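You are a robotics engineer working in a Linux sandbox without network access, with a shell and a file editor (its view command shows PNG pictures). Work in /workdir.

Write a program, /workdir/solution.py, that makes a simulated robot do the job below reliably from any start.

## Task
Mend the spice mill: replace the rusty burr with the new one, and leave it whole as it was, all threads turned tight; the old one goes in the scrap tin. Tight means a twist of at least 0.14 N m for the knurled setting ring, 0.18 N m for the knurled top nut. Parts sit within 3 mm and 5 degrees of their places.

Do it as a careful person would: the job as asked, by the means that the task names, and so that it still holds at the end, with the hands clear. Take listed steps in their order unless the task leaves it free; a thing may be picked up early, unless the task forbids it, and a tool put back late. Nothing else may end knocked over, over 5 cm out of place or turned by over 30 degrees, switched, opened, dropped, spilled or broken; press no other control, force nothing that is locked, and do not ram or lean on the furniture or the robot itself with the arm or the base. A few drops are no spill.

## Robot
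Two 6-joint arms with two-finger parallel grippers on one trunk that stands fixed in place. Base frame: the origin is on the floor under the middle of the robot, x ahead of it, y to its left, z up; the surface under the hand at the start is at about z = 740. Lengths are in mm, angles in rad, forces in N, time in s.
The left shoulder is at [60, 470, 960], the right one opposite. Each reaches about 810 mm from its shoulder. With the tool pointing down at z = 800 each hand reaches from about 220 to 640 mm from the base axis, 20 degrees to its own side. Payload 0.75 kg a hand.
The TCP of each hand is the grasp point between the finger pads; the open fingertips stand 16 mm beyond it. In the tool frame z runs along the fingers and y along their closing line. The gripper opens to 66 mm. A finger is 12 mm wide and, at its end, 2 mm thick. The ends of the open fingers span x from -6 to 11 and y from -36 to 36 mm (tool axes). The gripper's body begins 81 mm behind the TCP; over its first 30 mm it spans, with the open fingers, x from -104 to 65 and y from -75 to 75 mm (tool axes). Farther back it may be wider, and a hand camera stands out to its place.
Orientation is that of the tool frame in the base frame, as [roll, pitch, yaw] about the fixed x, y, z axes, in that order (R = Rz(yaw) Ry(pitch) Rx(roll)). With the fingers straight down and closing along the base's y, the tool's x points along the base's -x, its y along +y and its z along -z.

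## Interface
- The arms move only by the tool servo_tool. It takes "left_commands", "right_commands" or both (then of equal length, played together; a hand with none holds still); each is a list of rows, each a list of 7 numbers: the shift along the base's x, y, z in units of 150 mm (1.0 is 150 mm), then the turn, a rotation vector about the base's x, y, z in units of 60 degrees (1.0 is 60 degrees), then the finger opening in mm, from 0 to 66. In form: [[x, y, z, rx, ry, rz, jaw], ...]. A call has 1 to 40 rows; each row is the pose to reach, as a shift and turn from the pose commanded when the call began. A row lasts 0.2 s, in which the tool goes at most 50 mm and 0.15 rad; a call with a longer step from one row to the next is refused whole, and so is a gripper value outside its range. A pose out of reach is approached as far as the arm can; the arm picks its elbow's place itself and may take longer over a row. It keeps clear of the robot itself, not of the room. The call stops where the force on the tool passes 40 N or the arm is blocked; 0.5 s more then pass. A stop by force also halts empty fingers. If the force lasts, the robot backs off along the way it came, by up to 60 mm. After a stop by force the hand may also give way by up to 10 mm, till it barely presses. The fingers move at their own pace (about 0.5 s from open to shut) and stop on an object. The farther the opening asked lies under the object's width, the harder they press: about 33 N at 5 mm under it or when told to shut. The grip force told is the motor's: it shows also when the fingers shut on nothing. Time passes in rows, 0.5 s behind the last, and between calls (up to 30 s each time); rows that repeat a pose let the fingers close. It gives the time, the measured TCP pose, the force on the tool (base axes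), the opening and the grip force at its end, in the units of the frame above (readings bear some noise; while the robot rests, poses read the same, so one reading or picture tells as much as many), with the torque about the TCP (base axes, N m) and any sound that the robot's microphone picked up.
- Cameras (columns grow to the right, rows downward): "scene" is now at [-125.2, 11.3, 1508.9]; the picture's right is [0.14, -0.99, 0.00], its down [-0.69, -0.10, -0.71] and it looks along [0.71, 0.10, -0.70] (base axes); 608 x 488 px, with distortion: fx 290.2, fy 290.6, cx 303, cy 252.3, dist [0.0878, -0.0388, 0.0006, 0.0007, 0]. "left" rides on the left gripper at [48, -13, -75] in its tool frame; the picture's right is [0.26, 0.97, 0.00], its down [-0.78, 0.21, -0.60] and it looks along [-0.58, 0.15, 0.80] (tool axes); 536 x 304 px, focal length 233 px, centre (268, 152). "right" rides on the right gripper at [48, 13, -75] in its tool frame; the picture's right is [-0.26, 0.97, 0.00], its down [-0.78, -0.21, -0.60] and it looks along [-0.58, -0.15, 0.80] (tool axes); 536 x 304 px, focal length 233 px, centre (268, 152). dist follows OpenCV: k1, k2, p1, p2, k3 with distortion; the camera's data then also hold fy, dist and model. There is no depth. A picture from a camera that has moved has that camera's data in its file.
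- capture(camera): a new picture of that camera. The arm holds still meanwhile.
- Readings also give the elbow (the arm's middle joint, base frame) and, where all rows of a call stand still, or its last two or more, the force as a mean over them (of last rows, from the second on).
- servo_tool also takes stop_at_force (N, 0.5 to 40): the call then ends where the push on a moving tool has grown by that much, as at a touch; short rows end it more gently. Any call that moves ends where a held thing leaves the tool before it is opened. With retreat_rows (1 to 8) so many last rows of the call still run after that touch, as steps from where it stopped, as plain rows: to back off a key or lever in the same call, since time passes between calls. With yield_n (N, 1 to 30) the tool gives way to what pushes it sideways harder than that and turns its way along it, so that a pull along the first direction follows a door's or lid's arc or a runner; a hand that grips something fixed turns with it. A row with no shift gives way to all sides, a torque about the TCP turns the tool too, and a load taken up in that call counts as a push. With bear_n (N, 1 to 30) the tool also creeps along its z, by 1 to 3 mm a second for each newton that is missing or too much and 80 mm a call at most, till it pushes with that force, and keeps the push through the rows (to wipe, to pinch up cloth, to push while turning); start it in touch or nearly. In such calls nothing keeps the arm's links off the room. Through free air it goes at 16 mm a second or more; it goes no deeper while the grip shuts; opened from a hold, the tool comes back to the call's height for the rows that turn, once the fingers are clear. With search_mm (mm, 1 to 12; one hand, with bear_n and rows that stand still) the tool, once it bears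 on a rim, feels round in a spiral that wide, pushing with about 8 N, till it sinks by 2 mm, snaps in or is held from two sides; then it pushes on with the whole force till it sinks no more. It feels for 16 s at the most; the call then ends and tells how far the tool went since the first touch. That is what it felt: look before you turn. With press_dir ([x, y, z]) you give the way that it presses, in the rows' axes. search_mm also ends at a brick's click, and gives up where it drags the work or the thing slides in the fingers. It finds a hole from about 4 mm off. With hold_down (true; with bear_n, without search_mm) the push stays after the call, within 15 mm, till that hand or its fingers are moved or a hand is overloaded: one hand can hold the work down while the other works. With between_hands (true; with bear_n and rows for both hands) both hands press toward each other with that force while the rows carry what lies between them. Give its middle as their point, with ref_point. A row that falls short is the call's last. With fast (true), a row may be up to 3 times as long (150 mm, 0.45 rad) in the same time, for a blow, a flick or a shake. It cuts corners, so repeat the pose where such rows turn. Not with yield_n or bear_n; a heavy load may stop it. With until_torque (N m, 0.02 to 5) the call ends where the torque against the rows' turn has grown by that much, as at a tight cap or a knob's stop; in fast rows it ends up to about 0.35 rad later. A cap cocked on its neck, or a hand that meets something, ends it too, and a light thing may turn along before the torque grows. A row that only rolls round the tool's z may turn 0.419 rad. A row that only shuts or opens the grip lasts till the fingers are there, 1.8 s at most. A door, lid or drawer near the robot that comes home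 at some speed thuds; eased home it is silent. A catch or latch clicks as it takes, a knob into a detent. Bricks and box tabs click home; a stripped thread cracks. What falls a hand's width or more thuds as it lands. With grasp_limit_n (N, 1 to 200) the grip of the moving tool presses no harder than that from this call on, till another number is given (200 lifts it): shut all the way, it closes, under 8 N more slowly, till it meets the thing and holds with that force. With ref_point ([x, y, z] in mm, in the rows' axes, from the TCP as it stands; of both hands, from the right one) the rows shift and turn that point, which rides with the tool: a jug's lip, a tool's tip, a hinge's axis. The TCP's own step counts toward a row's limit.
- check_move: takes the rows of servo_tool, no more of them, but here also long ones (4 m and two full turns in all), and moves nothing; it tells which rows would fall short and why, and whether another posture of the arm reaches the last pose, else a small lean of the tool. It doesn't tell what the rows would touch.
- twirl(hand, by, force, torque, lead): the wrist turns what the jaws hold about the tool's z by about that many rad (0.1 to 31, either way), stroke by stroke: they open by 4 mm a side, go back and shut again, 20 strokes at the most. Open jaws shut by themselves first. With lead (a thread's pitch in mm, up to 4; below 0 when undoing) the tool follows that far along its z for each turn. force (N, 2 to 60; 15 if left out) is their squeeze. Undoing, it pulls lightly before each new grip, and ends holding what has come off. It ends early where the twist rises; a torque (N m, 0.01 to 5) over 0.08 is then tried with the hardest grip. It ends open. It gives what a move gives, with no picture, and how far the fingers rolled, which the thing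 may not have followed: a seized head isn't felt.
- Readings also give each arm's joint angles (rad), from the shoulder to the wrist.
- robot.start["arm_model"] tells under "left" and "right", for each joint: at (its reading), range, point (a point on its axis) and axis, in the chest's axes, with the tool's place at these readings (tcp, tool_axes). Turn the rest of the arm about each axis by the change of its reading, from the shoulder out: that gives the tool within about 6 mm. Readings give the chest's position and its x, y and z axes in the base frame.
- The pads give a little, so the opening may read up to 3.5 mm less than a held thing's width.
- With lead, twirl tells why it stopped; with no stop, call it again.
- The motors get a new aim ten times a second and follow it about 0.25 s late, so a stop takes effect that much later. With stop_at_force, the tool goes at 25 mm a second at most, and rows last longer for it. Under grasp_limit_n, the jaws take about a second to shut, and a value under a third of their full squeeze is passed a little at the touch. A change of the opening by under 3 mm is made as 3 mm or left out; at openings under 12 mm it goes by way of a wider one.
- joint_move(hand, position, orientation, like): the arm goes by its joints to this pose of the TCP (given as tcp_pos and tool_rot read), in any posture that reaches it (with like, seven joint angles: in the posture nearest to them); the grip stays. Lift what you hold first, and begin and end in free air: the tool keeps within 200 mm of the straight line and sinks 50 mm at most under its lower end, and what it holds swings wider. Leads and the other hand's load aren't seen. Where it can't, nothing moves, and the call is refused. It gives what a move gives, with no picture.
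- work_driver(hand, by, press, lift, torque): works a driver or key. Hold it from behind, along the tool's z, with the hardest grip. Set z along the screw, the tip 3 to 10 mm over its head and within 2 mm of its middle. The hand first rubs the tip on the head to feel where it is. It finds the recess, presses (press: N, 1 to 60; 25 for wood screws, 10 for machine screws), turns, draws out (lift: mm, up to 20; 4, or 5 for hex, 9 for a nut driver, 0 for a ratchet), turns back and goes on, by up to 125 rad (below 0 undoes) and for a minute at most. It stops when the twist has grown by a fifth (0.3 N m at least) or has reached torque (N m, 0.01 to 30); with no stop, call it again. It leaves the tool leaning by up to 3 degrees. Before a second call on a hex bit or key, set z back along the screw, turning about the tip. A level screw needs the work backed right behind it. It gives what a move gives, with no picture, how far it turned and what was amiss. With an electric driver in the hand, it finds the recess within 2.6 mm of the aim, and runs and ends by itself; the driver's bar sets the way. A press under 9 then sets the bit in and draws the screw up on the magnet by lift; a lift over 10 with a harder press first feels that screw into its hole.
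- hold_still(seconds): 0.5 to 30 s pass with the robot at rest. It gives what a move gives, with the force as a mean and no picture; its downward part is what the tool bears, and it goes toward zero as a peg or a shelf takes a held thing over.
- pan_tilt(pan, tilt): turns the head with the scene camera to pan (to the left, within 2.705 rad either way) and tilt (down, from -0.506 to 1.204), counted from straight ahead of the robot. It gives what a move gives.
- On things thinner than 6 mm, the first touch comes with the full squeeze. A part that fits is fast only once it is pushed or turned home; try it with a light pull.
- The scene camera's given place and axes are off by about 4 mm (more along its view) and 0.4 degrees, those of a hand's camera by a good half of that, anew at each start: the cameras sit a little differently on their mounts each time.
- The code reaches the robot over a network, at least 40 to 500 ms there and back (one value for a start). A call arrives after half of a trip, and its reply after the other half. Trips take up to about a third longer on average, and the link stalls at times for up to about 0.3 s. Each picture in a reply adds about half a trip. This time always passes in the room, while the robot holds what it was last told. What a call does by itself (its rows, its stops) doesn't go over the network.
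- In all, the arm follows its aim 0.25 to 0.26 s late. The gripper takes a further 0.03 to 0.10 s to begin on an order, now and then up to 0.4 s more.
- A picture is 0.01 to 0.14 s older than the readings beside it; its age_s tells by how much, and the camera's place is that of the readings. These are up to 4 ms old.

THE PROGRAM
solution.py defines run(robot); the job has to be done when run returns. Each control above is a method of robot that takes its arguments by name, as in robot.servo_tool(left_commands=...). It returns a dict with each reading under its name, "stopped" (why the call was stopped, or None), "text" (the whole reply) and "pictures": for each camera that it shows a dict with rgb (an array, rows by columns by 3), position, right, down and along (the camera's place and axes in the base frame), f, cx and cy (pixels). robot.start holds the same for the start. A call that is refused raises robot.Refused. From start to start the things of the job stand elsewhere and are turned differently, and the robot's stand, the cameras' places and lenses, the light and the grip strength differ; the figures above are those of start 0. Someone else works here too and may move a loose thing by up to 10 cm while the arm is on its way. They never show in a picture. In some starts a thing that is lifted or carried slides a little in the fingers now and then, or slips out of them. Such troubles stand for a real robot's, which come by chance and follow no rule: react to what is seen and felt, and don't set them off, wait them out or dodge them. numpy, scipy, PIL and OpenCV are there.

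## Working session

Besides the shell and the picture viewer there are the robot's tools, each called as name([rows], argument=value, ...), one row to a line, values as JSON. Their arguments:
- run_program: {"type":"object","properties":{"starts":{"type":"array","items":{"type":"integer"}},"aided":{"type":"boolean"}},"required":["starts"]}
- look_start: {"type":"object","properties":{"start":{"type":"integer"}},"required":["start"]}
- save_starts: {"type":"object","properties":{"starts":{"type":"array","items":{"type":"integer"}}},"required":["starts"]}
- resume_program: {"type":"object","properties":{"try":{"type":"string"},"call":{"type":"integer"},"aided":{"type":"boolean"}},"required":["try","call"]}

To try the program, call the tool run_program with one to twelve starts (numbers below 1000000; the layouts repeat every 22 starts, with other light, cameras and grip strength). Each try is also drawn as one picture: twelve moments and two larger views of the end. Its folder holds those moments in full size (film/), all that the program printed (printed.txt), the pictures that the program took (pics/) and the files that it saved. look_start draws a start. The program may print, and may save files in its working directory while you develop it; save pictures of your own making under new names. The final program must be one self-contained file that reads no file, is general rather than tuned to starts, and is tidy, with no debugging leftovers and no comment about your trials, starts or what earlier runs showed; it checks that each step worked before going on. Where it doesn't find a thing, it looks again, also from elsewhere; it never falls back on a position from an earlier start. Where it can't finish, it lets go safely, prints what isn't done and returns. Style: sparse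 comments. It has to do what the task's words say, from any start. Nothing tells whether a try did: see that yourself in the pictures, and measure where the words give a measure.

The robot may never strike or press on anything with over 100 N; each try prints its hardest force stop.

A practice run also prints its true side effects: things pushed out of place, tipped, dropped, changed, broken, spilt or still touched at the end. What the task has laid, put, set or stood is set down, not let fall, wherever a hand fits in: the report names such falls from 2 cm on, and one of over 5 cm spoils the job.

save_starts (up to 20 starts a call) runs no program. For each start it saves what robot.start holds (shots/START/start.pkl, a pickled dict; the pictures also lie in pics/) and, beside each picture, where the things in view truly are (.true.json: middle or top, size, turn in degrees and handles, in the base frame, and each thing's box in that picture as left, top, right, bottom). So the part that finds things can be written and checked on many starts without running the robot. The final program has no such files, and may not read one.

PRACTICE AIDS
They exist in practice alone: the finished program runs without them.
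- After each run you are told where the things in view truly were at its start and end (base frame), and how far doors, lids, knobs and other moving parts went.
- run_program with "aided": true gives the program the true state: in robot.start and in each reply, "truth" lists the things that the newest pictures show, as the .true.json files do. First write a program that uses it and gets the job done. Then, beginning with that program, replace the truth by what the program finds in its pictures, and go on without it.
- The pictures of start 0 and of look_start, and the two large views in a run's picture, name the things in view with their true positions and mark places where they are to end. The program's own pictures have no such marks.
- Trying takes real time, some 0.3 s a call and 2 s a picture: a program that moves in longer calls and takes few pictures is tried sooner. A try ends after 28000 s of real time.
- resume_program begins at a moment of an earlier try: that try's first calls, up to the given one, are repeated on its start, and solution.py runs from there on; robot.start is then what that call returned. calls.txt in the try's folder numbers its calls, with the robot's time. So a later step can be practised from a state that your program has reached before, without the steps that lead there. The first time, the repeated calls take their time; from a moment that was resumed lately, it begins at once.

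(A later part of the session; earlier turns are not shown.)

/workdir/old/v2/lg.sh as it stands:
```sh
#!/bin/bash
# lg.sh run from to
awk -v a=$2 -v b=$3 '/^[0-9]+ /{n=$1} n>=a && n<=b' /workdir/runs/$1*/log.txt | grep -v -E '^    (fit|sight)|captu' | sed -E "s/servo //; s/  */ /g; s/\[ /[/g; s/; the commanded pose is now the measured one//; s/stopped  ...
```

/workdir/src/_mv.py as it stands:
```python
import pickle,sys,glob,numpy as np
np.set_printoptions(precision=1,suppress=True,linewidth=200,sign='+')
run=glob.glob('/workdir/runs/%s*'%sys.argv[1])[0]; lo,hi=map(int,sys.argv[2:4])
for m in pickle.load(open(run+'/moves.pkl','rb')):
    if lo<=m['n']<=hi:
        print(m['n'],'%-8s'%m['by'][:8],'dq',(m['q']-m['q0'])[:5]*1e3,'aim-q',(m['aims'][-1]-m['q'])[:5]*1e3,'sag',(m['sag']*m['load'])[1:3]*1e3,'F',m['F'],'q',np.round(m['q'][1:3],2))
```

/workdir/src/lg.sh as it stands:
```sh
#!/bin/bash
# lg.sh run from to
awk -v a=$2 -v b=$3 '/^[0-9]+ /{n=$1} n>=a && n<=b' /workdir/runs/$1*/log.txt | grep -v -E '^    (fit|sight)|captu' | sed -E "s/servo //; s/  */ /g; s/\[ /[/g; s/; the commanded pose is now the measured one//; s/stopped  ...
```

```bash
cd /workdir/src; ./lg.sh 038_start30 40 190 170 | head -150
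```

```text
40 67.6 r 6 p [414.8 -48.2 956.4] j6 -0.02 F [0.1 -0.1 -1.4] Tz -0.01 o 66.0
41 70.6 r 12 p [338.8 -399.3 1049.4] j6 -0.01 F [2.3 1.3 0.3] Tz 0.01 o 66.0
42 73.0 l 9 p [422.8 235.6 1058.5] j6 -0.00 F [-1.1 2.2 -1.1] Tz 0.04 o 66.0
44 87.2 l 4 p [491.9 194.7 979.8] j6 0.01 F [-2.7 2.2 -1. ] Tz 0.04 o 66.0
46 91.1 l 13 p [524.5 191.4 977. ] j6 -1.40 F [-3.7 1.6 -1.5] Tz 0.03 o 66.0
48 94.7 l 12 p [534.8 175.5 978.4] j6 -2.79 F [-3.2 1.9 0. ] Tz 0.03 o 66.0
50 96.9 l 5 p [534.1 174.8 978.2] j6 -1.13 F [-1.4 -0.8 0.4] Tz -0.03 o 66.0
51 99.3 l 9 p [479. 232.2 978.5] j6 -1.13 F [2.5 -1.1 0.3] Tz -0.01 o 66.0
53 101.7 l 6 p [478.7 232. 978. ] j6 0.96 F [1.8 -0.7 -1.4] Tz 0.02 o 66.0
54 103.1 l 4 p [449.9 189. 977.2] j6 0.98 F [1.9 -0.9 -0.4] Tz -0.01 o 66.0
56 107.8 l 17 p [520.4 161.2 977.4] j6 2.44 F [-3.4 1.6 -0.9] Tz -0.02 o 66.0
58 111.6 l 12 p [504.9 169.9 971.2] j6 1.14 F [3.3 -3.1 -0.7] Tz 0.05 o 66.0
 * #59 112s located mill [522.7 172.9 740.0] yaw -108.0 TRUE#59 [523.0, 166.0] foot 740.0 yaw -109.0 tilt 0 rel opper 0 ring 0 crank 0 p nut 0
61 113.5 l 2 p [502. 169.3 979.7] j6 1.14 F [-1.7 1.5 -0.2] Tz 0.0 o 66.0
62 117.3 l 12 p [524.5 171.4 982.9] j6 0.01 F [-3. 1.2 -0.8] Tz 0.02 o 0.0
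63 118.5 l 3 p [524.9 171.8 947.5] j6 0.01 F [5.4 -3.3 0.3] Tz -0.05 o 0.0
64 119.9 l 4 p [525.7 171.3 938.3] j6 0.01 F [4. -3. 0.6] Tz 0.0 o 0.0
65 120.9 l 2 p [525.4 171.6 937.3] j6 0.01 F [3.8 -1.7 2.4] Tz 0.01 o 0.0
66 122.1 l 3 p [525.2 171.6 937.3] j6 0.01 F [-4.7 2.7 4.1] Tz 0.01 o 0.0
 * #66 122s touch left error 1.8 F [-4.7 2.7 4.1] lag 10.9
 * #66 122s mount [2.44 0.97 -3.98] was [2.4 0.01 -2.65]
67 124.1 l 5 p [525.8 170.9 975. ] j6 0.01 F [4. -2.3 1.1] Tz 0.0 o 65.8
68 127.0 l 11 p [518.9 191.4 971. ] j6 -1.11 F [3.8 -2.7 0. ] Tz 0.05 o 65.8
70 130.0 l 6 p [519.3 191.1 971.2] j6 1.12 F [3.9 -2.5 0.9] Tz -0.01 o 65.8
71 131.0 l 2 p [502.7 166.9 970.4] j6 1.14 F [3.1 -1.8 0.5] Tz -0.05 o 65.8
 * #72 131s located mill [522.6 173.1 740.0] yaw -108.4 TRUE#72 [523.0, 166.0] foot 740.0 yaw -109.0 tilt 0 rel opper 0 ring 0 crank 0 p nut 0
73 133.8 l 8 p [417.8 208.2 956.8] j6 0.32 F [2.9 -2.4 -0.4] Tz 0.0 o 65.8
74 135.4 l 5 p [417.8 207.3 878.6] j6 0.31 F [0.2 -1. 1.6] Tz 0.0 o 65.8
 * #75 135s == step 3 take off the top nut wall 209
76 137.2 l 4 p [416.6 206.9 955.3] j6 0.31 F [0.7 -0.6 -1.3] Tz 0.04 o 65.8
77 140.4 l 13 p [518. 191.2 971.1] j6 -1.11 F [-2.9 1.4 -0.5] Tz 0.01 o 65.8
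79 143.4 l 6 p [520.7 190.7 969.3] j6 1.12 F [2. -1.6 1.3] Tz -0.04 o 65.8
80 144.4 l 2 p [504. 166.2 973.2] j6 1.14 F [1.1 -0.2 -1.3] Tz -0.05 o 65.8
 * #81 144s located mill [522.6 173.0 740.0] yaw -108.5 TRUE#81 [523.0, 166.0] foot 740.0 yaw -109.0 tilt 0 rel opper 0 ring 0 crank 0 p nut 0
 * #81 144s measure hopper like 0.62 [0.0 0.1 82.0] yaw -0.4 tilt 0.1 TRUE#81 [523.0, 166.0] foot 822.0 yaw -109.0 tilt 0
 * #81 144s measure crank like 0.93 [0.1 0.1 150.0] yaw -0.1 TRUE#81 [537.0, 203.0] foot 890.0 yaw -109.0 tilt 0
82 150.9 l 8 p [418.3 210. 956.2] j6 0.31 F [1.7 -1.9 0.4] Tz 0.0 o 65.8
83 152.5 l 5 p [417.2 209.2 877.5] j6 0.31 F [0.1 0.4 1.1] Tz -0.02 o 65.8
 * #84 152s inspected [522.6 173.0 740.0] yaw -108.5 hopper -0.4 crank -0.1 match 0.97 TRUE#84 [523.0, 166.0] foot 740.0 yaw -109.0 tilt 0 rel opper 0 ring 0 crank 0 p nu
85 154.3 l 4 p [415.5 209.4 955. ] j6 0.31 F [0.2 -0.2 -1.2] Tz 0.04 o 65.8
86 156.5 l 8 p [419.5 208.8 960.8] j6 -2.67 F [1.9 -1.5 0.7] Tz 0.05 o 65.8
87 159.3 l 8 p [521. 173.4 956.2] j6 -2.69 F [-4.7 2.8 -0.9] Tz 0.0 o 43.8
88 160.5 l 3 p [520. 174. 917.8] j6 -2.68 F [1.3 -1.4 0.7] Tz 0.0 o 43.8
89 161.5 l 2 p [520.9 173.4 917.8] j6 -2.68 F [-2.9 2.5 -0.5] Tz 0.0 o 43.8
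90 162.7 l 3 p [522.7 173.7 920. ] j6 -2.68 F [5.8 -1.8 -0.6] Tz -0.01 o 43.8
91 163.9 l 3 p [520.8 174.4 916.2] j6 -2.68 F [3. -1.6 0.7] Tz 0.0 o 43.8
92 165.1 l 3 p [520.3 173.4 916.2] j6 -2.68 F [0.7 -0.5 -0.7] Tz 0.0 o 43.8
93 166.3 l 3 p [520.7 174. 916.3] j6 -2.68 F [0.8 -0.6 -0.4] Tz -0.03 o 43.8
94 167.5 l 3 p [519.9 173.5 918.1] j6 -2.68 F [-1.9 0.3 -1.4] Tz -0.03 o 43.8
95 169.6 l 2 p [520.5 173.2 916.4] j6 -2.68 F [2. -2. 0.4] Tz 0.06 o 24.5
 shut miss [1.2 -0.1 3.12]
96 173.2 l 15 p [522. 175.8 916.7] j6 2.68 F [1. -1.1 0.9] Tz -0.06 o 24.4
97 174.4 l 2 p [522.3 174.7 915.6] j6 2.68 F [2.1 -1.8 -0.2] Tz 0.01 o 43.5
98 175.4 l 2 p [521.1 174.8 925.7] j6 2.68 F [-0.2 -0.7 -0.9] Tz 0.04 o 43.5
99 179.0 l 15 p [524.1 174.8 933.3] j6 -2.69 F [5. -2.6 -0.2] Tz 0.02 o 43.5
101 181.5 l 4 p [521.9 174.2 918.4] j6 -2.67 F [-4.5 3.2 -0.4] Tz -0.02 o 43.5
102 182.8 l 3 p [523.2 172.9 921.1] j6 -2.67 F [5.1 -3.6 -0.2] Tz -0.01 o 43.5
103 183.9 l 3 p [521.1 173.7 917.1] j6 -2.67 F [3.9 -0.6 0.7] Tz -0.02 o 43.5
104 185.2 l 3 p [521.3 173.1 920.7] j6 -2.67 F [4.8 -2.4 0.6] Tz 0.02 o 43.5
105 186.9 l 2 p [521.5 174. 919.2] j6 -2.67 F [2.7 -1.5 -0.1] Tz 0.05 o 24.8
 shut miss [0.59 -1.44 1.18]
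106 190.5 l 15 p [522.8 174.9 919.7] j6 2.68 F [3.2 -2.4 2.7] Tz -0.02 o 24.4
107 191.7 l 2 p [522. 174.2 916.8] j6 2.68 F [2.8 -2.4 1.1] Tz 0.0 o 43.5
108 192.9 l 3 p [520.4 174.8 924.4] j6 2.68 F [0.6 -0.6 -1.2] Tz -0.03 o 43.5
109 196.5 l 15 p [524.7 174.7 935.4] j6 -2.69 F [0.9 -0.9 -0.7] Tz 0.07 o 43.5
111 199.2 l 4 p [522.2 174.3 919. ] j6 -2.66 F [-3.4 2.7 -0.7] Tz -0.05 o 43.5
112 200.4 l 3 p [523.4 173.4 922.1] j6 -2.66 F [4.6 -2.6 0. ] Tz -0.03 o 43.5
113 201.6 l 3 p [521.7 173.6 919.6] j6 -2.66 F [3.5 -2. -0.3] Tz -0.02 o 43.5
114 203.3 l 2 p [521.7 173.9 919.6] j6 -2.66 F [-1.5 0.7 0.5] Tz 0.01 o 24.8
 shut miss [0.57 -0.75 1.64]
115 206.9 l 15 p [522.6 175.2 919.9] j6 2.68 F [4.4 -2.1 4.9] Tz -0.05 o 24.5
116 208.1 l 2 p [522.9 174.9 918.8] j6 2.69 F [3.2 -2.1 0.3] Tz 0.03 o 43.5
117 209.1 l 2 p [521.5 175.6 931. ] j6 2.69 F [-0.3 0.7 -1.1] Tz 0.01 o 43.5
118 212.8 l 15 p [524.5 174.9 938.3] j6 -2.69 F [1.8 -0.6 1.1] Tz 0.03 o 43.5
120 215.5 l 4 p [522.5 175. 920.8] j6 -2.67 F [-2.6 1.9 1.3] Tz 0.01 o 43.5
121 216.7 l 3 p [523.6 174.1 923. ] j6 -2.67 F [3.9 -2.1 0.8] Tz 0.0 o 43.5
122 217.9 l 3 p [522.2 174.2 921.5] j6 -2.67 F [2.1 -2.1 0.3] Tz -0.02 o 43.5
123 219.6 l 2 p [522.3 174.2 920.6] j6 -2.67 F [2.5 -2. 1.6] Tz -0.02 o 24.9
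 shut miss [0.04 -0.76 1.48]
124 223.2 l 15 p [522.9 175.2 921.5] j6 2.69 F [0. -1.1 1.4] Tz -0.05 o 24.9
125 224.4 l 2 p [522.9 175.2 916.3] j6 2.69 F [3.9 -3.2 -0.2] Tz -0.02 o 43.9
126 225.4 l 2 p [522.8 175.1 927.8] j6 2.69 F [-0.7 -0.1 -0.6] Tz 0.02 o 43.9
127 229.0 l 15 p [524.7 175.4 936.2] j6 -2.69 F [1.9 -0.8 -0.6] Tz 0.04 o 43.9
129 231.8 l 4 p [521.4 175.7 921.6] j6 -2.67 F [-3.7 3.2 -0.8] Tz -0.05 o 43.9
130 233.0 l 3 p [522.1 174.2 924.9] j6 -2.67 F [3.3 -1.6 0.1] Tz 0.03 o 43.9
131 234.2 l 3 p [520.4 175.2 919.5] j6 -2.66 F [-3.4 2.7 -1.3] Tz -0.02 o 43.9
132 235.5 l 3 p [521.9 173.6 920.8] j6 -2.66 F [4. -1.8 -0.4] Tz 0.01 o 43.9
133 237.2 l 2 p [522. 174.6 918. ] j6 -2.66 F [0.7 -0.6 -0.2] Tz -0.01 o 25.0
 shut miss [0.47 -1.27 4.95]
134 240.9 l 15 p [522.9 175.4 919. ] j6 2.69 F [3.2 -2.2 1. ] Tz -0.09 o 24.9
135 242.1 l 2 p [522.5 175.7 912.8] j6 2.69 F [5.6 -3.1 0. ] Tz 0.02 o 43.9
136 243.3 l 2 p [522.1 175.4 925.7] j6 2.69 F [3. -2.1 -0.9] Tz 0.0 o 43.9
137 246.9 l 15 p [524.6 175.6 931.4] j6 -2.69 F [3.3 -2.5 0.5] Tz -0.02 o 43.9
139 249.5 l 3 p [521. 174.3 922.5] j6 -2.67 F [-4.2 2.2 -0.2] Tz 0.01 o 43.9
140 250.7 l 3 p [522.9 173.5 926.6] j6 -2.67 F [3.2 -1. 1. ] Tz -0.02 o 43.9
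141 251.9 l 3 p [520.2 172.6 921.7] j6 -2.66 F [-2.8 1.5 0.8] Tz 0.04 o 43.9
142 253.1 l 3 p [521.4 173.1 921.4] j6 -2.66 F [1.1 0.1 -0.1] Tz 0.01 o 43.9
143 254.3 l 3 p [521.1 173.4 921.5] j6 -2.66 F [-1.2 0.5 -0.3] Tz 0.01 o 43.9
144 256.0 l 2 p [521.9 174.5 920.8] j6 -2.66 F [0.5 -0.9 1.9] Tz 0.02 o 24.8
 shut miss [0.34 -1.25 2.97]
145 259.6 l 15 p [522.8 176. 921.2] j6 2.69 F [4.3 -1.6 3.5] Tz -0.05 o 24.6
146 260.8 l 2 p [522.3 175.5 919. ] j6 2.69 F [2.1 -2. 0.7] Tz 0.02 o 43.6
147 261.8 l 2 p [521.1 176. 926.9] j6 2.69 F [0.6 -0.8 -0.8] Tz 0.0 o 43.6
148 265.4 l 15 p [523.5 175.4 933.7] j6 -2.69 F [4.6 -2.2 1.1] Tz 0.0 o 43.6
150 268.0 l 3 p [523.4 174.9 921.8] j6 -2.67 F [-4.4 2.6 0.1] Tz -0.08 o 43.6
151 269.2 l 3 p [522.3 173.8 925.1] j6 -2.67 F [2.7 -2.5 -0.5] Tz -0.01 o 43.6
152 270.9 l 2 p [523.5 175. 923.1] j6 -2.67 F [-0.4 0. 0.2] Tz 0.02 o 24.3
 shut miss [-1.13 -1.56 1.55]
153 274.5 l 15 p [523.7 175.1 923.8] j6 2.68 F [4.8 -2.6 4.2] Tz -0.05 o 24.3
154 275.7 l 2 p [523.3 175.4 916.2] j6 2.68 F [4.1 -2.5 0.7] Tz 0.02 o 43.3
155 276.7 l 2 p [522.2 175.6 925.9] j6 2.68 F [0.2 0.3 -1.4] Tz 0.03 o 43.3
156 280.3 l 15 p [525.5 175.7 935.6] j6 -2.69 F [2.5 -1.7 -0.1] Tz -0.01 o 43.3
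158 282.8 l 3 p [522.2 175. 923.2] j6 -2.67 F [-3.3 3.4 -0.7] Tz -0.01 o 43.3
159 284.0 l 3 p [522.7 173.8 925.7] j6 -2.67 F [4.8 -3.1 0.8] Tz 0.02 o 43.3
160 285.2 l 3 p [520.6 173.5 922.7] j6 -2.68 F [-4.3 3. -1.1] Tz 0.03 o 43.3
161 286.4 l 3 p [521.6 174.8 926.5] j6 -2.68 F [3.8 -2.4 -0.2] Tz 0.05 o 43.3
162 287.6 l 2 p [521.5 174.5 924.3] j6 -2.68 F [4.2 -2.8 3.1] Tz 0.01 o 24.8
 shut miss [0.88 -0.83 1.2 ]
163 291.2 l 15 p [521.8 173.7 929. ] j6 2.68 F [0.3 0. 0.5] Tz 0.0 o 24.8
164 292.4 l 3 p [522. 175. 930.] j6 2.68 F [-2.1 2.4 -0.4] Tz 0.01 o 24.8
165 293.8 l 4 p [520.7 175.7 930.9] j6 2.68 F [0.5 0.6 -2.4] Tz 0.05 o 24.8
166 294.6 l 1 p [520.6 175.4 929. ] j6 2.68 F [3.9 -3.3 1.2] Tz 0.04 o 24.8
 * #166 295s loose False
167 295.8 l 2 p [519.3 175.4 922.1] j6 2.68 F [4.1 -2.5 0.2] Tz 0.02 o 43.9
168 297.0 l 3 p [517.6 175.7 930.2] j6 2.68 F [0.1 0.7 -0.6] Tz -0.01 o 43.8
169 300.6 l 15 p [520.8 175.6 937.1] j6 -2.69 F [4.1 -2.3 0.3] Tz 0.01 o 43.8
171 303.1 l 3 p [522.8 175.6 923.6] j6 -2.67 F [-3.9 2.1 -0.3] Tz 0.0 o 43.8
172 304.3 l 3 p [523.3 174.5 927.4] j6 -2.67 F [4.8 -4.1 -0.5] Tz 0.0 o 43.8
173 305.5 l 3 p [521.3 174.4 921.6] j6 -2.67 F [1.6 -0.6 1.1] Tz -0.02 o 43.8
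174 306.7 l 3 p [521.7 175.3 920.6] j6 -2.67 F [1. -0.7 0.3] Tz -0.02 o 43.8
175 307.9 l 3 p [520.7 174.8 923.8] j6 -2.67 F [-0.7 1.3 -0.9] Tz -0.01 o 43.8
176 309.6 l 2 p [521.2 174.9 923.6] j6 -2.67 F [4.6 -2. 2.5] Tz 0.06 o 5.2
177 310.8 l 2 p [521.6 174.9 923.3] j6 -2.67 F [2.4 -1.6 0. ] Tz -0.02 o 43.2
178 312.0 l 3 p [522.8 174.3 921.1] j6 -2.66 F [-3.1 2.7 -1. ] Tz -0.02 o 43.2
179 313.2 l 3 p [522.5 174.1 923.5] j6 -2.66 F [4. -2.2 1. ] Tz 0.01 o 43.2
180 314.4 l 2 p [522.6 175. 921. ] j6 -2.66 F [-0.1 -0.1 0.6] Tz 0.08 o 5.2
181 315.6 l 2 p [522.8 175.6 915.8] j6 -2.66 F [4.3 -1.9 0.2] Tz 0.0 o 43.2
182 316.8 l 3 p [521.1 174.4 917.3] j6 -2.67 F [-4.8 2.1 -1.4] Tz 0.05 o 43.2
183 318.0 l 3 p [522.2 173.3 918.7] j6 -2.67 F [0.6 0.1 -0.8] Tz 0.0 o 43.2
184 323.8 l 2 p [522.4 171.2 918.4] j6 -2.67 F [3.7 -2.3 1.7] Tz 0.05 o 12.5
185 325.0 l 2 p [522.4 171.2 918.4] j6 -2.67 F [1. -0.2 -0.4] Tz 0.03 o 43.5
 * #185 325s PRINT Trying to take off the top nut: the fingers missed the top nut.
 * #185 325s == step 3 take off the top nut wall 532
186 326.2 l 2 p [522.4 171.3 918.5] j6 -2.67 F [0.3 0.4 0. ] Tz 0.01 o 62.5
187 327.6 l 3 p [522. 172.3 955.4] j6 -2.67 F [-4.7 2.8 -0.7] Tz 0.01 o 62.5
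188 328.4 r 1 p [335.8 -400.9 1049.7] j6 -0.01 F [0.2 0. -0.2] Tz 0.02 o 66.0
189 330.1 l 5 p [522.5 172.1 955.9] j6 -1.10 F [-1.4 0.7 -0.3] Tz 0.0 o 62.5
190 332.0 l 4 p [518.7 192.7 971.4] j6 -1.09 F [4.1 -3. 0.6] Tz -0.03 o 65.5
```

```bash
cd /workdir/src; python _mv.py 038_start30 40 135 | cut -c1-170 | head -70
```

```text
40 go       dq [  +0.4 -110.4 -305.3   +1.3 +418. ] aim-q [ -0.  -50.3  -4.2  +2.1  -0.3] sag [-24.2 -12. ] F [+0.1 -0.1 -1.4] q [+0.7 +0.8]
41 go       dq [ -634.3 -1000.9 +1101.2    +4.9  -112.3] aim-q [ -8.6 -14.3 -13.8  +5.6 +14.2] sag [-14. -12.] F [+2.3 +1.3 +0.3] q [-0.3 +1.9]
42 go       dq [+819.9 +287.9 -327.3   -0.3 -254.6] aim-q [ +4.1 -10.7 -22.9  -4.3  -0.6] sag [-17.7 -12. ] F [-1.1 +2.2 -1.1] q [+0.1 +1.5]
44 go       dq [ -32.8 +355.5 -243.4  +98.4  -48.8] aim-q [ +0.1 -14.1 -17.   +1.6  -3.8] sag [-21.4 -12. ] F [-2.7 +2.2 -1. ] q [+0.4 +1.3]
46 go       dq [ -21.9 +236.3 -404.7   -8.5 +309. ] aim-q [ -4.9  -9.8 -25.5  +6.5  +7.5] sag [-23.5 -12. ] F [-3.7 +1.6 -1.5] q [+0.6 +0.9]
48 go       dq [  +9.2  +73.7 -134.3   +6.2  +48.6] aim-q [ +6.2  +1.1 -47.8  +6.3 +27.1] sag [-24.1 -12. ] F [-3.2 +1.9 +0. ] q [+0.7 +0.8]
50 roll     dq [ +3.2 +11.5 -21.1  -1.5 +19.7] aim-q [ +2.9 -10.4 -26.7  +7.9  +7.3] sag [-24.1 -12. ] F [-1.4 -0.8 +0.4] q [+0.7 +0.7]
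51 go       dq [  -63.7  -618.4 +1114.1  +107.  -1028.7] aim-q [ -2.7 -31.9  -2.7  -0.2  -6.1] sag [-17.5 -12. ] F [+2.5 -1.1 +0.3] q [+0.1 +1.9]
53 roll     dq [ -5.5  -2.1  +4.8 +26.8  -6.7] aim-q [ +2.8 -29.8  -7.4 -27.   +0.6] sag [-17.5 -12. ] F [+1.8 -0.7 -1.4] q [+0.1 +1.9]
54 go       dq [+139.3   -9.   +14.3 -154.9  -16.6] aim-q [ +4.6 -29.9 -10.2 -16.6  +6.3] sag [-17.3 -12. ] F [+1.9 -0.9 -0.4] q [+0.1 +1.9]
56 go       dq [  -37.8  +596.9 -1077.1   +23.4 +1021.1] aim-q [ -1.9  +9.7 -65.2  -0.4 +36. ] sag [-23.9 -12. ] F [-3.4 +1.6 -0.9] q [+0.7 +0.8]
58 go       dq [  -1.   -85.7 +172.    +7.5  -78.9] aim-q [ +5.2 -31.  -22.8  -6.9 +13.3] sag [-23.3 -12. ] F [+3.3 -3.1 -0.7] q [+0.6 +1. ]
61 go       dq [ -0.4  -1.3 -27.6  +9.6 +37.2] aim-q [ -0.4 -14.1 -42.9  -6.7 +18.3] sag [-23.3 -12. ] F [-1.7 +1.5 -0.2] q [+0.6 +0.9]
62 go       dq [ -20.6 +251.2 -471.8  -12.3 +318.8] aim-q [ -1.7  -4.3 -39.5  -3.8 +10.6] sag [-24.7 -12. ] F [-3.  +1.2 -0.8] q [+0.9 +0.5]
63 go       dq [  +0.4  -45.1 +205.    -2.8 -158.3] aim-q [ +3.5 -43.4  -3.6  -1.4  -4.5] sag [-24.7 -12. ] F [+5.4 -3.3 +0.3] q [+0.8 +0.7]
64 go       dq [ +0.2  -4.6 +39.2  -0.3 -39.6] aim-q [ +2.7 -43.6  +6.3  -0.7  -9.2] sag [-24.7 -12. ] F [+4.  -3.  +0.6] q [+0.8 +0.7]
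65 go       dq [ -0.2  -5.9 +14.3  -0.1 -10.5] aim-q [ +4.8 -38.5  +5.   -1.1 -11. ] sag [-24.7 -12. ] F [+3.8 -1.7 +2.4] q [+0.8 +0.7]
66 go       dq [ +0.2 -11.9 +21.9  -0.1 -18.8] aim-q [+3.4 -9.2 -4.4 -0.7 -4.2] sag [-24.6 -12. ] F [-4.7 +2.7 +4.1] q [+0.8 +0.8]
67 go       dq [  -0.9  +70.6 -265.4   +2.9 +209.5] aim-q [ +2.3  -7.9 -50.3  -3.  +24.6] sag [-24.8 -12. ] F [+4.  -2.3 +1.1] q [+0.9 +0.5]
68 go       dq [ -24.3 -244.1 +462.9   -4.4 -318.8] aim-q [ -2.9 -41.   -5.4  +5.   -1.7] sag [-23.4 -12. ] F [+3.8 -2.7 +0. ] q [+0.6 +0.9]
70 roll     dq [ -3.7  -2.7  +4.2 +13.   -4.9] aim-q [ +0.8 -38.3  -9.6  -8.1  +3.2] sag [-23.3 -12. ] F [+3.9 -2.5 +0.9] q [+0.6 +0.9]
71 go       dq [+56.7 -13.9 +26.6  -6.8 -20.9] aim-q [ +0.9 -31.  -25.4  -6.5 +17.9] sag [-23.2 -12. ] F [+3.1 -1.8 +0.5] q [+0.6 +1. ]
73 go       dq [ +26.1 -338.7 +590.4   +1.6 -249.8] aim-q [ +6.6 -32.1  -7.1  -4.3  +4.3] sag [-19.7 -12. ] F [+2.9 -2.4 -0.4] q [+0.3 +1.6]
74 go       dq [  +2.3 +100.  +126.1   +4.3 -219.5] aim-q [ +4.4 -14.8  +2.7  -7.7  -5.8] sag [-19.7 -12. ] F [+0.2 -1.  +1.6] q [+0.4 +1.7]
76 go       dq [  -2.6  -91.9 -133.6   +5.4 +230.8] aim-q [ +0.1 -34.7 -24.4  -5.1  +8.1] sag [-19.7 -12. ] F [+0.7 -0.6 -1.3] q [+0.3 +1.6]
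77 go       dq [ -77.5 +341.  -603.7  -17.7 +259.9] aim-q [ -3.9 -12.9 -21.2  +3.4  -1.1] sag [-23.3 -12. ] F [-2.9 +1.4 -0.5] q [+0.6 +0.9]
79 roll     dq [ -3.6  +1.6  +3.4  +7.3 -16.5] aim-q [ -0.3 -14.4 -24.6  -3.8 +15.4] sag [-23.3 -12. ] F [+2.  -1.6 +1.3] q [+0.6 +1. ]
80 go       dq [+55.1  -9.   +2.1  -1.6  +3.3] aim-q [ +1.2 -35.4 -24.4  -6.6 +10.7] sag [-23.2 -12. ] F [+1.1 -0.2 -1.3] q [+0.6 +1. ]
82 go       dq [ +20.8 -342.  +608.1   +6.3 -258.7] aim-q [+12.1 -32.   -9.1  -9.   +3.8] sag [-19.6 -12. ] F [+1.7 -1.9 +0.4] q [+0.3 +1.6]
83 go       dq [  +6.8  +97.4 +132.9   -3.5 -225.6] aim-q [ +6.8 -12.   -6.1  -4.8  -0.2] sag [-19.7 -12. ] F [+0.1 +0.4 +1.1] q [+0.4 +1.7]
85 go       dq [  -2.4  -97.2 -129.5   +4.1 +230.5] aim-q [ -0.1 -31.7 -29.8  -3.4 +12.2] sag [-19.6 -12. ] F [+0.2 -0.2 -1.2] q [+0.3 +1.6]
86 roll     dq [ -0.4  -4.6 -12.3  -9.1  -2.4] aim-q [ +0.4 -27.2 -17.6  +5.7 +14.6] sag [-19.6 -12. ] F [+1.9 -1.5 +0.7] q [+0.3 +1.6]
87 go       dq [ -48.3 +506.9 -832.8   -9.9 +427.8] aim-q [ -4.9  -1.3 -41.4  +5.2 +21.2] sag [-24.4 -12. ] F [-4.7 +2.8 -0.9] q [+0.8 +0.7]
88 go       dq [  +0.3   -1.2 +130.4   +1.  -122.4] aim-q [ -1.9  -6.3 -35.9  +5.9 +26.9] sag [-24.4 -12. ] F [+1.3 -1.4 +0.7] q [+0.8 +0.9]
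89 go       dq [-0.2 +0.8 -1.3 +0.4 -3.9] aim-q [ -2.8  -6.  -32.7  +5.7 +14.7] sag [-24.4 -12. ] F [-2.9 +2.5 -0.5] q [+0.8 +0.9]
90 settle   dq [ -0.2 -10.1 +11.1  -5.7 -17.3] aim-q [ +0.2 -32.  -23.1  +7.2 +17.6] sag [-24.4 -12. ] F [+5.8 -1.8 -0.6] q [+0.8 +0.9]
91 settle   dq [ -0.4  -1.5 +15.6  +3.5  -6.4] aim-q [ +0.4 -20.4 -27.6  +7.9 +20.1] sag [-24.3 -12. ] F [+3.  -1.6 +0.7] q [+0.8 +0.9]
92 settle   dq [+0.7 +0.4 -0.8 +3.6 +0.5] aim-q [ -0.7 -22.3 -30.4  +6.1 +18.3] sag [-24.3 -12. ] F [+0.7 -0.5 -0.7] q [+0.8 +0.9]
93 settle   dq [+0.1 +0.3 -0.7 -4.3 +0.3] aim-q [ -0.1 -22.1 -33.2  +6.6 +21.1] sag [-24.3 -12. ] F [+0.8 -0.6 -0.4] q [+0.8 +0.9]
94 settle   dq [-0.4 -0.8 -4.6 +5.3 +7.3] aim-q [ +0.4 -21.1 -31.9  +3.7 +16.7] sag [-24.3 -12. ] F [-1.9 +0.3 -1.4] q [+0.8 +0.9]
95 relax    dq [ +0.   -0.9  +7.3  -0.1 -10.8] aim-q [ -0.  -23.5 -19.3  +3.1 +15.3] sag [-24.3 -12. ] F [+2.  -2.  +0.4] q [+0.8 +0.9]
96 roll     dq [-5.8 -3.4 +5.2 +1.7 -5. ] aim-q [ +5.8 -20.1 -24.5  +1.4 +20.2] sag [-24.3 -12. ] F [+1.  -1.1 +0.9] q [+0.8 +0.9]
97 relax    dq [-0.4 -0.6 +4.9 +4.9 -9.5] aim-q [ +0.4 -23.7 -16.9  -1.9 +14. ] sag [-24.3 -12. ] F [+2.1 -1.8 -0.2] q [+0.8 +0.9]
98 go       dq [ -0.1 -11.7 -12.2  +2.6 +21.1] aim-q [ -0.4 -30.6 -41.5  +0.4 +22. ] sag [-24.2 -12. ] F [-0.2 -0.7 -0.9] q [+0.7 +0.9]
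99 roll     dq [ -1.7  -6.1 -13.9  -4.3  +2.7] aim-q [ +1.3 -24.5 -27.6  +4.7 +19.3] sag [-24.2 -12. ] F [+5.  -2.6 -0.2] q [+0.7 +0.9]
101 go       dq [ +8.4 +49.1 -39.3 -11.1 +36.6] aim-q [ +5.3  -6.2 -33.1  +3.6 +14.1] sag [-24.5 -12. ] F [-4.5 +3.2 -0.4] q [+0.8 +0.8]
102 settle   dq [ +0.1  -7.3  +4.7  +1.7 -12.5] aim-q [ -0.1 -35.2 -16.7  +8.1 +12.1] sag [-24.5 -12. ] F [+5.1 -3.6 -0.2] q [+0.8 +0.8]
103 settle   dq [ -0.3  -2.  +17.1  +2.7  -6.6] aim-q [ +0.3 -21.1 -29.1  +6.7 +20.8] sag [-24.5 -12. ] F [+3.9 -0.6 +0.7] q [+0.8 +0.8]
104 settle   dq [ -0.3 -13.7 +13.3  +3.1 -13.8] aim-q [ +0.3 -29.6 -25.3  +4.7 +18.7] sag [-24.4 -12. ] F [+4.8 -2.4 +0.6] q [+0.8 +0.9]
105 relax    dq [-0.8 -0.5 +5.8 -1.7 -4.7] aim-q [ +0.8 -23.9 -17.8  +4.7  +9.2] sag [-24.4 -12. ] F [+2.7 -1.5 -0.1] q [+0.8 +0.9]
106 roll     dq [ -4.   -7.4 +11.9  +4.2 -14.7] aim-q [ +4.8 -16.5 -29.7  +0.6 +23.9] sag [-24.3 -12. ] F [+3.2 -2.4 +2.7] q [+0.8 +0.9]
107 relax    dq [ +0.2  -2.3 +14.2  +4.8 -13.7] aim-q [ -0.2 -22.  -26.2  -1.8 +18.2] sag [-24.3 -12. ] F [+2.8 -2.4 +1.1] q [+0.8 +0.9]
108 go       dq [ -0.8 -14.3  +0.7  +3.7 +10.4] aim-q [ +0.6 -22.9 -54.9  -0.8 +33. ] sag [-24.2 -12. ] F [+0.6 -0.6 -1.2] q [+0.7 +0.9]
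109 roll     dq [ -1.3  -0.9 -34.5  -8.2 +18.4] aim-q [ +1.9 -22.  -20.4  +7.4 +14.7] sag [-24.2 -12. ] F [+0.9 -0.9 -0.7] q [+0.7 +0.9]
111 go       dq [ +8.3 +50.1 -39.  -13.7 +42.3] aim-q [ +3.9  -6.5 -33.6  +5.6 +16.5] sag [-24.5 -12. ] F [-3.4 +2.7 -0.7] q [+0.8 +0.8]
112 settle   dq [ -0.9  -8.   +4.2  +2.9 -10.1] aim-q [ +0.9 -35.2 -16.2  +5.7 +11.7] sag [-24.5 -12. ] F [+4.6 -2.6 +0. ] q [+0.8 +0.8]
113 settle   dq [+0.2 -0.4 +9.3 +3.6 -1.9] aim-q [ -0.2 -22.7 -21.3  +4.8 +16.2] sag [-24.5 -12. ] F [+3.5 -2.  -0.3] q [+0.8 +0.8]
114 relax    dq [+0.1 -0.  -0.  -1.6 +0.8] aim-q [ -0.1 -24.5 -12.   +4.6  +3.7] sag [-24.5 -12. ] F [-1.5 +0.7 +0.5] q [+0.8 +0.8]
115 roll     dq [ -4.6 -14.4 +25.7  +5.5 -25.1] aim-q [ +4.5 -10.1 -37.7  -0.9 +28.7] sag [-24.4 -12. ] F [+4.4 -2.1 +4.9] q [+0.8 +0.9]
116 relax    dq [+0.4 -1.  +5.5 -0.9 -7.6] aim-q [ -0.4 -23.4 -17.5  +3.9 +12.1] sag [-24.4 -12. ] F [+3.2 -2.1 +0.3] q [+0.8 +0.9]
117 go       dq [ -0.6 -13.5 -16.   +2.5 +26.6] aim-q [ +0.4 -27.7 -40.2  +0.5 +17.7] sag [-24.3 -12. ] F [-0.3 +0.7 -1.1] q [+0.7 +0.8]
118 roll     dq [ -0.8  -4.8 -15.4  -3.7  +1.9] aim-q [ +1.2 -22.9 -24.8  +4.2 +15.8] sag [-24.3 -12. ] F [+1.8 -0.6 +1.1] q [+0.7 +0.8]
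120 go       dq [ +4.8 +34.8  -6.9  -7.  +11. ] aim-q [ +5.3  +0.9 -44.2  +4.4 +25.5] sag [-24.5 -12. ] F [-2.6 +1.9 +1.3] q [+0.8 +0.8]
121 settle   dq [ -0.2  -8.6  +8.7  +1.7 -14.9] aim-q [ +0.2 -32.6 -20.7  +8.9 +16.2] sag [-24.4 -12. ] F [+3.9 -2.1 +0.8] q [+0.8 +0.8]
122 settle   dq [-0.4 -2.1 +8.7 +4.  -2.6] aim-q [ +0.4 -20.  -20.7  +7.1 +17.5] sag [-24.4 -12. ] F [+2.1 -2.1 +0.3] q [+0.8 +0.8]
123 relax    dq [+0.1 +0.  +3.1 +0.  -3.6] aim-q [ -0.1 -24.4 -15.1  +3.   +8.1] sag [-24.4 -12. ] F [+2.5 -2.  +1.6] q [+0.8 +0.8]
124 roll     dq [ -3.2  -9.  +13.8  +3.3 -13.3] aim-q [ +3.1 -15.4 -28.9  -0.3 +21.4] sag [-24.4 -12. ] F [+0.  -1.1 +1.4] q [+0.8 +0.9]
125 relax    dq [ -0.3  -0.3 +17.9  +1.1 -19.2] aim-q [ +0.3 -24.  -29.9  +1.9 +23.7] sag [-24.3 -12. ] F [+3.9 -3.2 -0.2] q [+0.8 +0.9]
126 go       dq [ -0.8  -9.4 -21.   +2.8 +24.4] aim-q [ +0.6 -32.3 -34.   +0.2 +19.4] sag [-24.3 -12. ] F [-0.7 -0.1 -0.6] q [+0.7 +0.9]
127 roll     dq [ -0.8  -6.6 -15.7  -5.2 +10.1] aim-q [ +1.4 -25.8 -18.2  +5.4  +9.3] sag [-24.3 -12. ] F [+1.9 -0.8 -0.6] q [+0.7 +0.8]
```

```bash
cd /workdir/src; cat _slips.py; python _slips.py 038; python _slips.py 035; cat /workdir/runs/03[58]*/log.txt | grep -E '^[0-9]+ ' | sed -E 's/.* o [0-9.]+ ?//' | sed -E 's/[0-9.-]+/N/g' | sort | uniq -c | sort -rn | head -30 | cut -c1-260
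```

```text
import glob,re,sys
for d in sorted(glob.glob('/workdir/runs/0[1-9][0-9]_start*')):
    if int(d.split('/')[-1][:3])<int(sys.argv[1]): continue
    try: L=[l for l in open(d+'/log.txt')]
    except: continue
    calls=[(i,l) for i,l in enumerate(L) if re.match(r'\d+ ',l)]
    for k,(i,l) in enumerate(calls):
        if 'left the tool' in l:
            f=lambda l: re.sub(r'\s+',' ',l).replace('[ ','[')
            g=lambda l: (re.search(r'^\d+ [\d.]+',l).group(0), re.search(r' [lr] (\d+)',l).group(1), re.search(r'p \[[^\]]*\]',f(l)).group(0))
            # find grip call
            j=k-1
            op=lambda l: float(re.search(r' o ([\d.]+)',l).group(1))
            side=l.split()[3]
            prev=[c for c in calls[:k] if c[1].split()[3]==side and 'servo' in c[1]]
            w=op(prev[-1][1]); j=len(prev)-1
            while j>0 and abs(op(prev[j-1][1])-w)<3: j-=1
            nxt=[x for x in L[i:i+80] if 'FOUND' in x or 'hand search' in x]
            print(d.split('/')[-1], 'grip',g(prev[j][1]), 'last',g(prev[-1][1])[2], 'slip',g(l), re.search(r'row (\d+)',l).group(0), 'thud' if 'thud' in l else '', re.sub(r'.*(search|FOUND)','',nxt[0].strip()).replace(' 740.0','')[:100] if nxt else '')
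038_start30 grip ('217 377.2', '2', 'p [522.3 175.1 915.9]') last p [522.3 175.1 915.9] slip ('218 380.4', '15', 'p [510.5 169. 915.4]') row 11  
038_start35 grip ('466 819.3', '2', 'p [342. 110. 780.1]') last p [342. 110. 780.1] slip ('467 820.8', '8', 'p [341.2 109.8 885.7]') row 4   new burr [340.2 109.0] yaw -0.0 tilt 0.0 TRUE#478 [339.0, 104.0] foot yaw -121.0 tilt 0
038_start37 grip ('372 635.0', '2', 'p [507.4 -168. 781.6]') last p [507.4 -168. 781.6] slip ('373 636.7', '8', 'p [507.7 -168.6 896.9]') row 5   new burr [508.9 -163.5 744.0] yaw 0.0 tilt 0.0 TRUE#384 [496.0, -161.0] foot 744.0 yaw -82.0 tilt 0
038_start37 grip ('788 1314.0', '2', 'p [500.5 124.6 919. ]') last p [500.5 124.6 919. ] slip ('789 1316.1', '4', 'p [486.4 109.7 918.9]') row 4   top nut on mill TRUE#799 [493.0, 121.0] foot 901.0 yaw 142.0 tilt 0
038_start37 grip ('818 1359.9', '4', 'p [488.7 110.5 922.2]') last p [488.7 110.5 922.2] slip ('819 1360.9', '2', 'p [487.5 111.3 922.8]') row 1   top nut on mill TRUE#829 [493.0, 121.0] foot 901.0 yaw 143.0 tilt 0
038_start40 grip ('400 731.1', '2', 'p [386.1 109.3 778.9]') last p [386.1 109.3 778.9] slip ('401 732.7', '8', 'p [387.1 109.1 880.2]') row 4   new burr [384.2 108.2] yaw -0.0 tilt 0.0 TRUE#412 [375.0, 99.0] foot yaw -71.0 tilt 0
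038_start30 grip ('217 377.2', '2', 'p [522.3 175.1 915.9]') last p [522.3 175.1 915.9] slip ('218 380.4', '15', 'p [510.5 169. 915.4]') row 11  
038_start35 grip ('466 819.3', '2', 'p [342. 110. 780.1]') last p [342. 110. 780.1] slip ('467 820.8', '8', 'p [341.2 109.8 885.7]') row 4   new burr [340.2 109.0] yaw -0.0 tilt 0.0 TRUE#478 [339.0, 104.0] foot yaw -121.0 tilt 0
038_start37 grip ('372 635.0', '2', 'p [507.4 -168. 781.6]') last p [507.4 -168. 781.6] slip ('373 636.7', '8', 'p [507.7 -168.6 896.9]') row 5   new burr [508.9 -163.5 744.0] yaw 0.0 tilt 0.0 TRUE#384 [496.0, -161.0] foot 744.0 yaw -82.0 tilt 0
038_start37 grip ('788 1314.0', '2', 'p [500.5 124.6 919. ]') last p [500.5 124.6 919. ] slip ('789 1316.1', '4', 'p [486.4 109.7 918.9]') row 4   top nut on mill TRUE#799 [493.0, 121.0] foot 901.0 yaw 142.0 tilt 0
038_start37 grip ('818 1359.9', '4', 'p [488.7 110.5 922.2]') last p [488.7 110.5 922.2] slip ('819 1360.9', '2', 'p [487.5 111.3 922.8]') row 1   top nut on mill TRUE#829 [493.0, 121.0] foot 901.0 yaw 143.0 tilt 0
038_start40 grip ('400 731.1', '2', 'p [386.1 109.3 778.9]') last p [386.1 109.3 778.9] slip ('401 732.7', '8', 'p [387.1 109.1 880.2]') row 4   new burr [384.2 108.2] yaw -0.0 tilt 0.0 TRUE#412 [375.0, 99.0] foot yaw -71.0 tilt 0
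  10692 
    977 stops so far: N, the hardest at N N
     29 stopped in row N (left hand): the torque grew by the amount asked; the commanded pose is now the measured one
     24 the left tool went since the first touch: [N, N, N] stopped in row N (left hand): it sank and bears again, or is held from two sides; the commanded pose is now the measured one
     17 stops so far: N, the hardest at N N stopped in row N (left hand): the force on the tool passed its limit at N N (the readings are from after the stop); the commanded pose is now the measured one
      8 the left tool went since the first touch: [N, N, N] stops so far: N, the hardest at N N stopped in row N (left hand): it sank and bears again, or is held from two sides; the commanded pose is now the measured one
      4 stopped in row N (left hand): the held thing left the tool; the commanded pose is now the measured one
      4 left hand out of reach, approached as far as the arm can: row N (row N: the arm would meet the robot's body; short by N mm and N rad)
      3 stops so far: N, the hardest at N N stopped in row N (left hand): the torque grew by the amount asked; the commanded pose is now the measured one
      2 the left tool went since the first touch: [N, N, N]
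      1 the left tool went since the first touch: [N, N, N] stops so far: N, the hardest at N N
      1 stops so far: N, the hardest at N N stopped in row N (left hand): the held thing left the tool; the commanded pose is now the measured one
      1 stopped in row N (right hand): the held thing left the tool; the commanded pose is now the measured one
```

```bash
cd /workdir/runs; for d in 038_start*; do echo "== $d"; grep -E "PRINT|FOUND|ERROR| > " $d/out.txt | cut -c1-150 | head -12; done
```

```text
== 038_start30
#185 325s PRINT Trying to take off the top nut: the fingers missed the top nut.
#218 380s > stopped in row 11 (left hand): the held thing left the tool; the commanded pose is now the measured one
#219 381s PRINT Trying to take off the top nut: the top nut left the fingers.
#252 442s PRINT Trying to take off the top nut: the left arm does not reach [719.  15. 758.].
#283 505s PRINT Trying to take off the top nut: the left arm does not reach [719.  15. 758.].
#314 568s PRINT Trying to take off the top nut: the left arm does not reach [719.  15. 758.].
#345 631s PRINT Trying to take off the top nut: the left arm does not reach [719.  16. 758.].
#376 694s PRINT Trying to take off the top nut: the left arm does not reach [719.  15. 758.].
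#407 757s PRINT Trying to take off the top nut: the left arm does not reach [719.  15. 758.].
#413 769s PRINT Not done: take off the top nut; take off the crank; take off the setting ring; take off the hopper; take off the rusty burr; put the r
== 038_start31
#640 1172s > left hand out of reach, approached as far as the arm can: row 2 (row 2: the arm would meet the robot's body; short by 15.0 mm and 0.0 rad
#644 1176s > left hand out of reach, approached as far as the arm can: row 1 (row 1: the arm would meet the robot's body; short by 28.0 mm and 0.07 ra
#652 1197s > left hand out of reach, approached as far as the arm can: row 6 (row 6: the arm would meet the robot's body; short by 22.0 mm and 0.0 rad
#656 1201s > left hand out of reach, approached as far as the arm can: row 1 (row 1: the arm would meet the robot's body; short by 24.0 mm and 0.052 r
#667 1226s PRINT Trying to fit the top nut: the top nut could not be measured.
#671 1238s PRINT Trying to fit the top nut: the hand cannot get at the top nut.
#673 1240s PRINT Trying to fit the top nut: the hand cannot get at the top nut.
#675 1243s PRINT Trying to fit the top nut: the hand cannot get at the top nut.
#677 1245s PRINT Trying to fit the top nut: the hand cannot get at the top nut.
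#679 1248s PRINT Trying to fit the top nut: the hand cannot get at the top nut.
#681 1250s PRINT Trying to fit the top nut: the hand cannot get at the top nut.
#683 1252s PRINT Trying to fit the top nut: the hand cannot get at the top nut.
== 038_start32
#408 696s > stopped in row 8 (left hand): the force on the tool passed its limit at 48 N (the readings are from after the stop); the commanded pose is
#409 697s PRINT Trying to fit the new burr: the left arm was stopped (stopped in row 8 (left hand): the force on the tool passed its limit at 48 N (th
#460 772s > stopped in row 7 (left hand): the force on the tool passed its limit at 50 N (the readings are from after the stop); the commanded pose is
#461 772s PRINT Trying to fit the new burr: the left arm was stopped (stopped in row 7 (left hand): the force on the tool passed its limit at 50 N (th
#499 828s > stopped in row 9 (left hand): the force on the tool passed its limit at 48 N (the readings are from after the stop); the commanded pose is
#500 828s PRINT Trying to fit the new burr: the left arm was stopped (stopped in row 9 (left hand): the force on the tool passed its limit at 48 N (th
#548 894s > stopped in row 8 (left hand): the force on the tool passed its limit at 51 N (the readings are from after the stop); the commanded pose is
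#549 895s PRINT Trying to fit the new burr: the left arm was stopped (stopped in row 8 (left hand): the force on the tool passed its limit at 51 N (th
#584 947s > stopped in row 8 (left hand): the force on the tool passed its limit at 50 N (the readings are from after the stop); the commanded pose is
#585 948s PRINT Trying to fit the new burr: the left arm was stopped (stopped in row 8 (left hand): the force on the tool passed its limit at 50 N (th
#623 1003s > stopped in row 8 (left hand): the force on the tool passed its limit at 51 N (the readings are from after the stop); the commanded pose i
#624 1004s PRINT Trying to fit the new burr: the left arm was stopped (stopped in row 8 (left hand): the force on the tool passed its limit at 51 N (t
== 038_start33
#674 1234s PRINT Trying to fit the top nut: the top nut does not seem to be seated.
#910 1697s PRINT The mill is mended.
== 038_start34
#530 862s PRINT Trying to fit the setting ring: the hopper seems to be turned.
#859 1399s PRINT Trying to fit the top nut: the top nut does not seem to be seated.
#1066 1762s PRINT Trying to fit the top nut: the top nut does not seem to be seated.
#1373 2264s PRINT The mill is mended.
== 038_start35
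#203 389s > stopped in row 2 (left hand): the force on the tool passed its limit at 40 N (the readings are from after the stop); the commanded pose is
#204 390s PRINT Trying to take off the crank: the left arm was stopped (stopped in row 2 (left hand): the force on the tool passed its limit at 40 N (
#403 729s > stopped in row 8 (left hand): the force on the tool passed its limit at 49 N (the readings are from after the stop); the commanded pose is
#404 730s PRINT Trying to fit the new burr: the left arm was stopped (stopped in row 8 (left hand): the force on the tool passed its limit at 49 N (th
#441 784s > stopped in row 8 (left hand): the force on the tool passed its limit at 48 N (the readings are from after the stop); the commanded pose is
#442 786s PRINT Trying to fit the new burr: the left arm was stopped (stopped in row 8 (left hand): the force on the tool passed its limit at 48 N (th
#467 821s > stopped in row 4 (left hand): the held thing left the tool; the commanded pose is now the measured one
#468 822s PRINT Trying to fit the new burr: the new burr left the fingers.
#478 837s FOUND new burr on table TRUE#478 [339.0, 104.0] foot 740.0 yaw -121.0 tilt 0
#498 871s > stopped in row 7 (left hand): the force on the tool passed its limit at 48 N (the readings are from after the stop); the commanded pose is
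#499 872s PRINT Trying to fit the new burr: the left arm was stopped (stopped in row 7 (left hand): the force on the tool passed its limit at 48 N (th
#536 925s > stopped in row 8 (left hand): the force on the tool passed its limit at 47 N (the readings are from after the stop); the commanded pose is
== 038_start36
#218 379s PRINT Trying to take off the top nut: the fingers missed the top nut.
#255 434s PRINT Trying to take off the top nut: the fingers missed the top nut.
#290 486s PRINT Trying to take off the top nut: the fingers missed the top nut.
#325 539s PRINT Trying to take off the top nut: the fingers missed the top nut.
#361 592s PRINT Trying to take off the top nut: the fingers missed the top nut.
#397 645s PRINT Trying to take off the top nut: the fingers missed the top nut.
#432 699s PRINT Trying to take off the top nut: the fingers missed the top nut.
#466 750s PRINT Trying to take off the top nut: the fingers missed the top nut.
#474 763s PRINT Not done: take off the top nut; take off the crank; take off the setting ring; take off the hopper; take off the rusty burr; put the r
== 038_start37
#373 637s > stopped in row 5 (right hand): the held thing left the tool; the commanded pose is now the measured one
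#374 638s PRINT Trying to fetch the new burr: the new burr left the fingers.
#384 652s FOUND new burr on table TRUE#384 [496.0, -161.0] foot 744.0 yaw -82.0 tilt 0
#789 1316s > stopped in row 4 (left hand): the held thing left the tool; the commanded pose is now the measured one
#790 1317s PRINT Trying to set the crank straight: the top nut left the fingers.
#799 1328s FOUND top nut on mill TRUE#799 [493.0, 121.0] foot 901.0 yaw 142.0 tilt 0
#818 1360s PRINT Trying to set the crank straight: the top nut left the fingers.
#819 1361s > stopped in row 1 (left hand): the held thing left the tool; the commanded pose is now the measured one
#820 1362s PRINT Trying to set the crank straight: the left arm was stopped (stopped in row 1 (left hand): the held thing left the tool; the commanded
#829 1372s FOUND top nut on mill TRUE#829 [493.0, 121.0] foot 901.0 yaw 143.0 tilt 0
#887 1460s PRINT The mill is mended.
== 038_start39
#662 1170s PRINT Trying to fit the top nut: the top nut does not seem to be seated.
#854 1530s PRINT Trying to fit the top nut: the top nut does not seem to be seated.
#1048 1888s PRINT Trying to fit the top nut: the top nut does not seem to be seated.
#1226 2221s PRINT Left as it is: the top nut does not seem to be seated.
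#1281 2311s PRINT The mill is mended.
== 038_start40
#401 733s > stopped in row 4 (left hand): the held thing left the tool; the commanded pose is now the measured one
#402 734s PRINT Trying to fit the new burr: the new burr left the fingers.
#412 749s FOUND new burr on table TRUE#412 [375.0, 99.0] foot 740.0 yaw -71.0 tilt 0
#753 1382s PRINT The mill is mended.
== 038_start41
#663 1261s PRINT Trying to fit the top nut: the top nut does not seem to be seated.
#905 1734s PRINT The mill is mended.
== 038_start43
#423 729s > stopped in row 8 (left hand): the force on the tool passed its limit at 46 N (the readings are from after the stop); the commanded pose is
#424 730s PRINT Trying to fit the new burr: the left arm was stopped (stopped in row 8 (left hand): the force on the tool passed its limit at 46 N (th
#476 804s > stopped in row 9 (left hand): the force on the tool passed its limit at 49 N (the readings are from after the stop); the commanded pose is
#477 805s PRINT Trying to fit the new burr: the left arm was stopped (stopped in row 9 (left hand): the force on the tool passed its limit at 49 N (th
#823 1402s PRINT The mill is mended.
```

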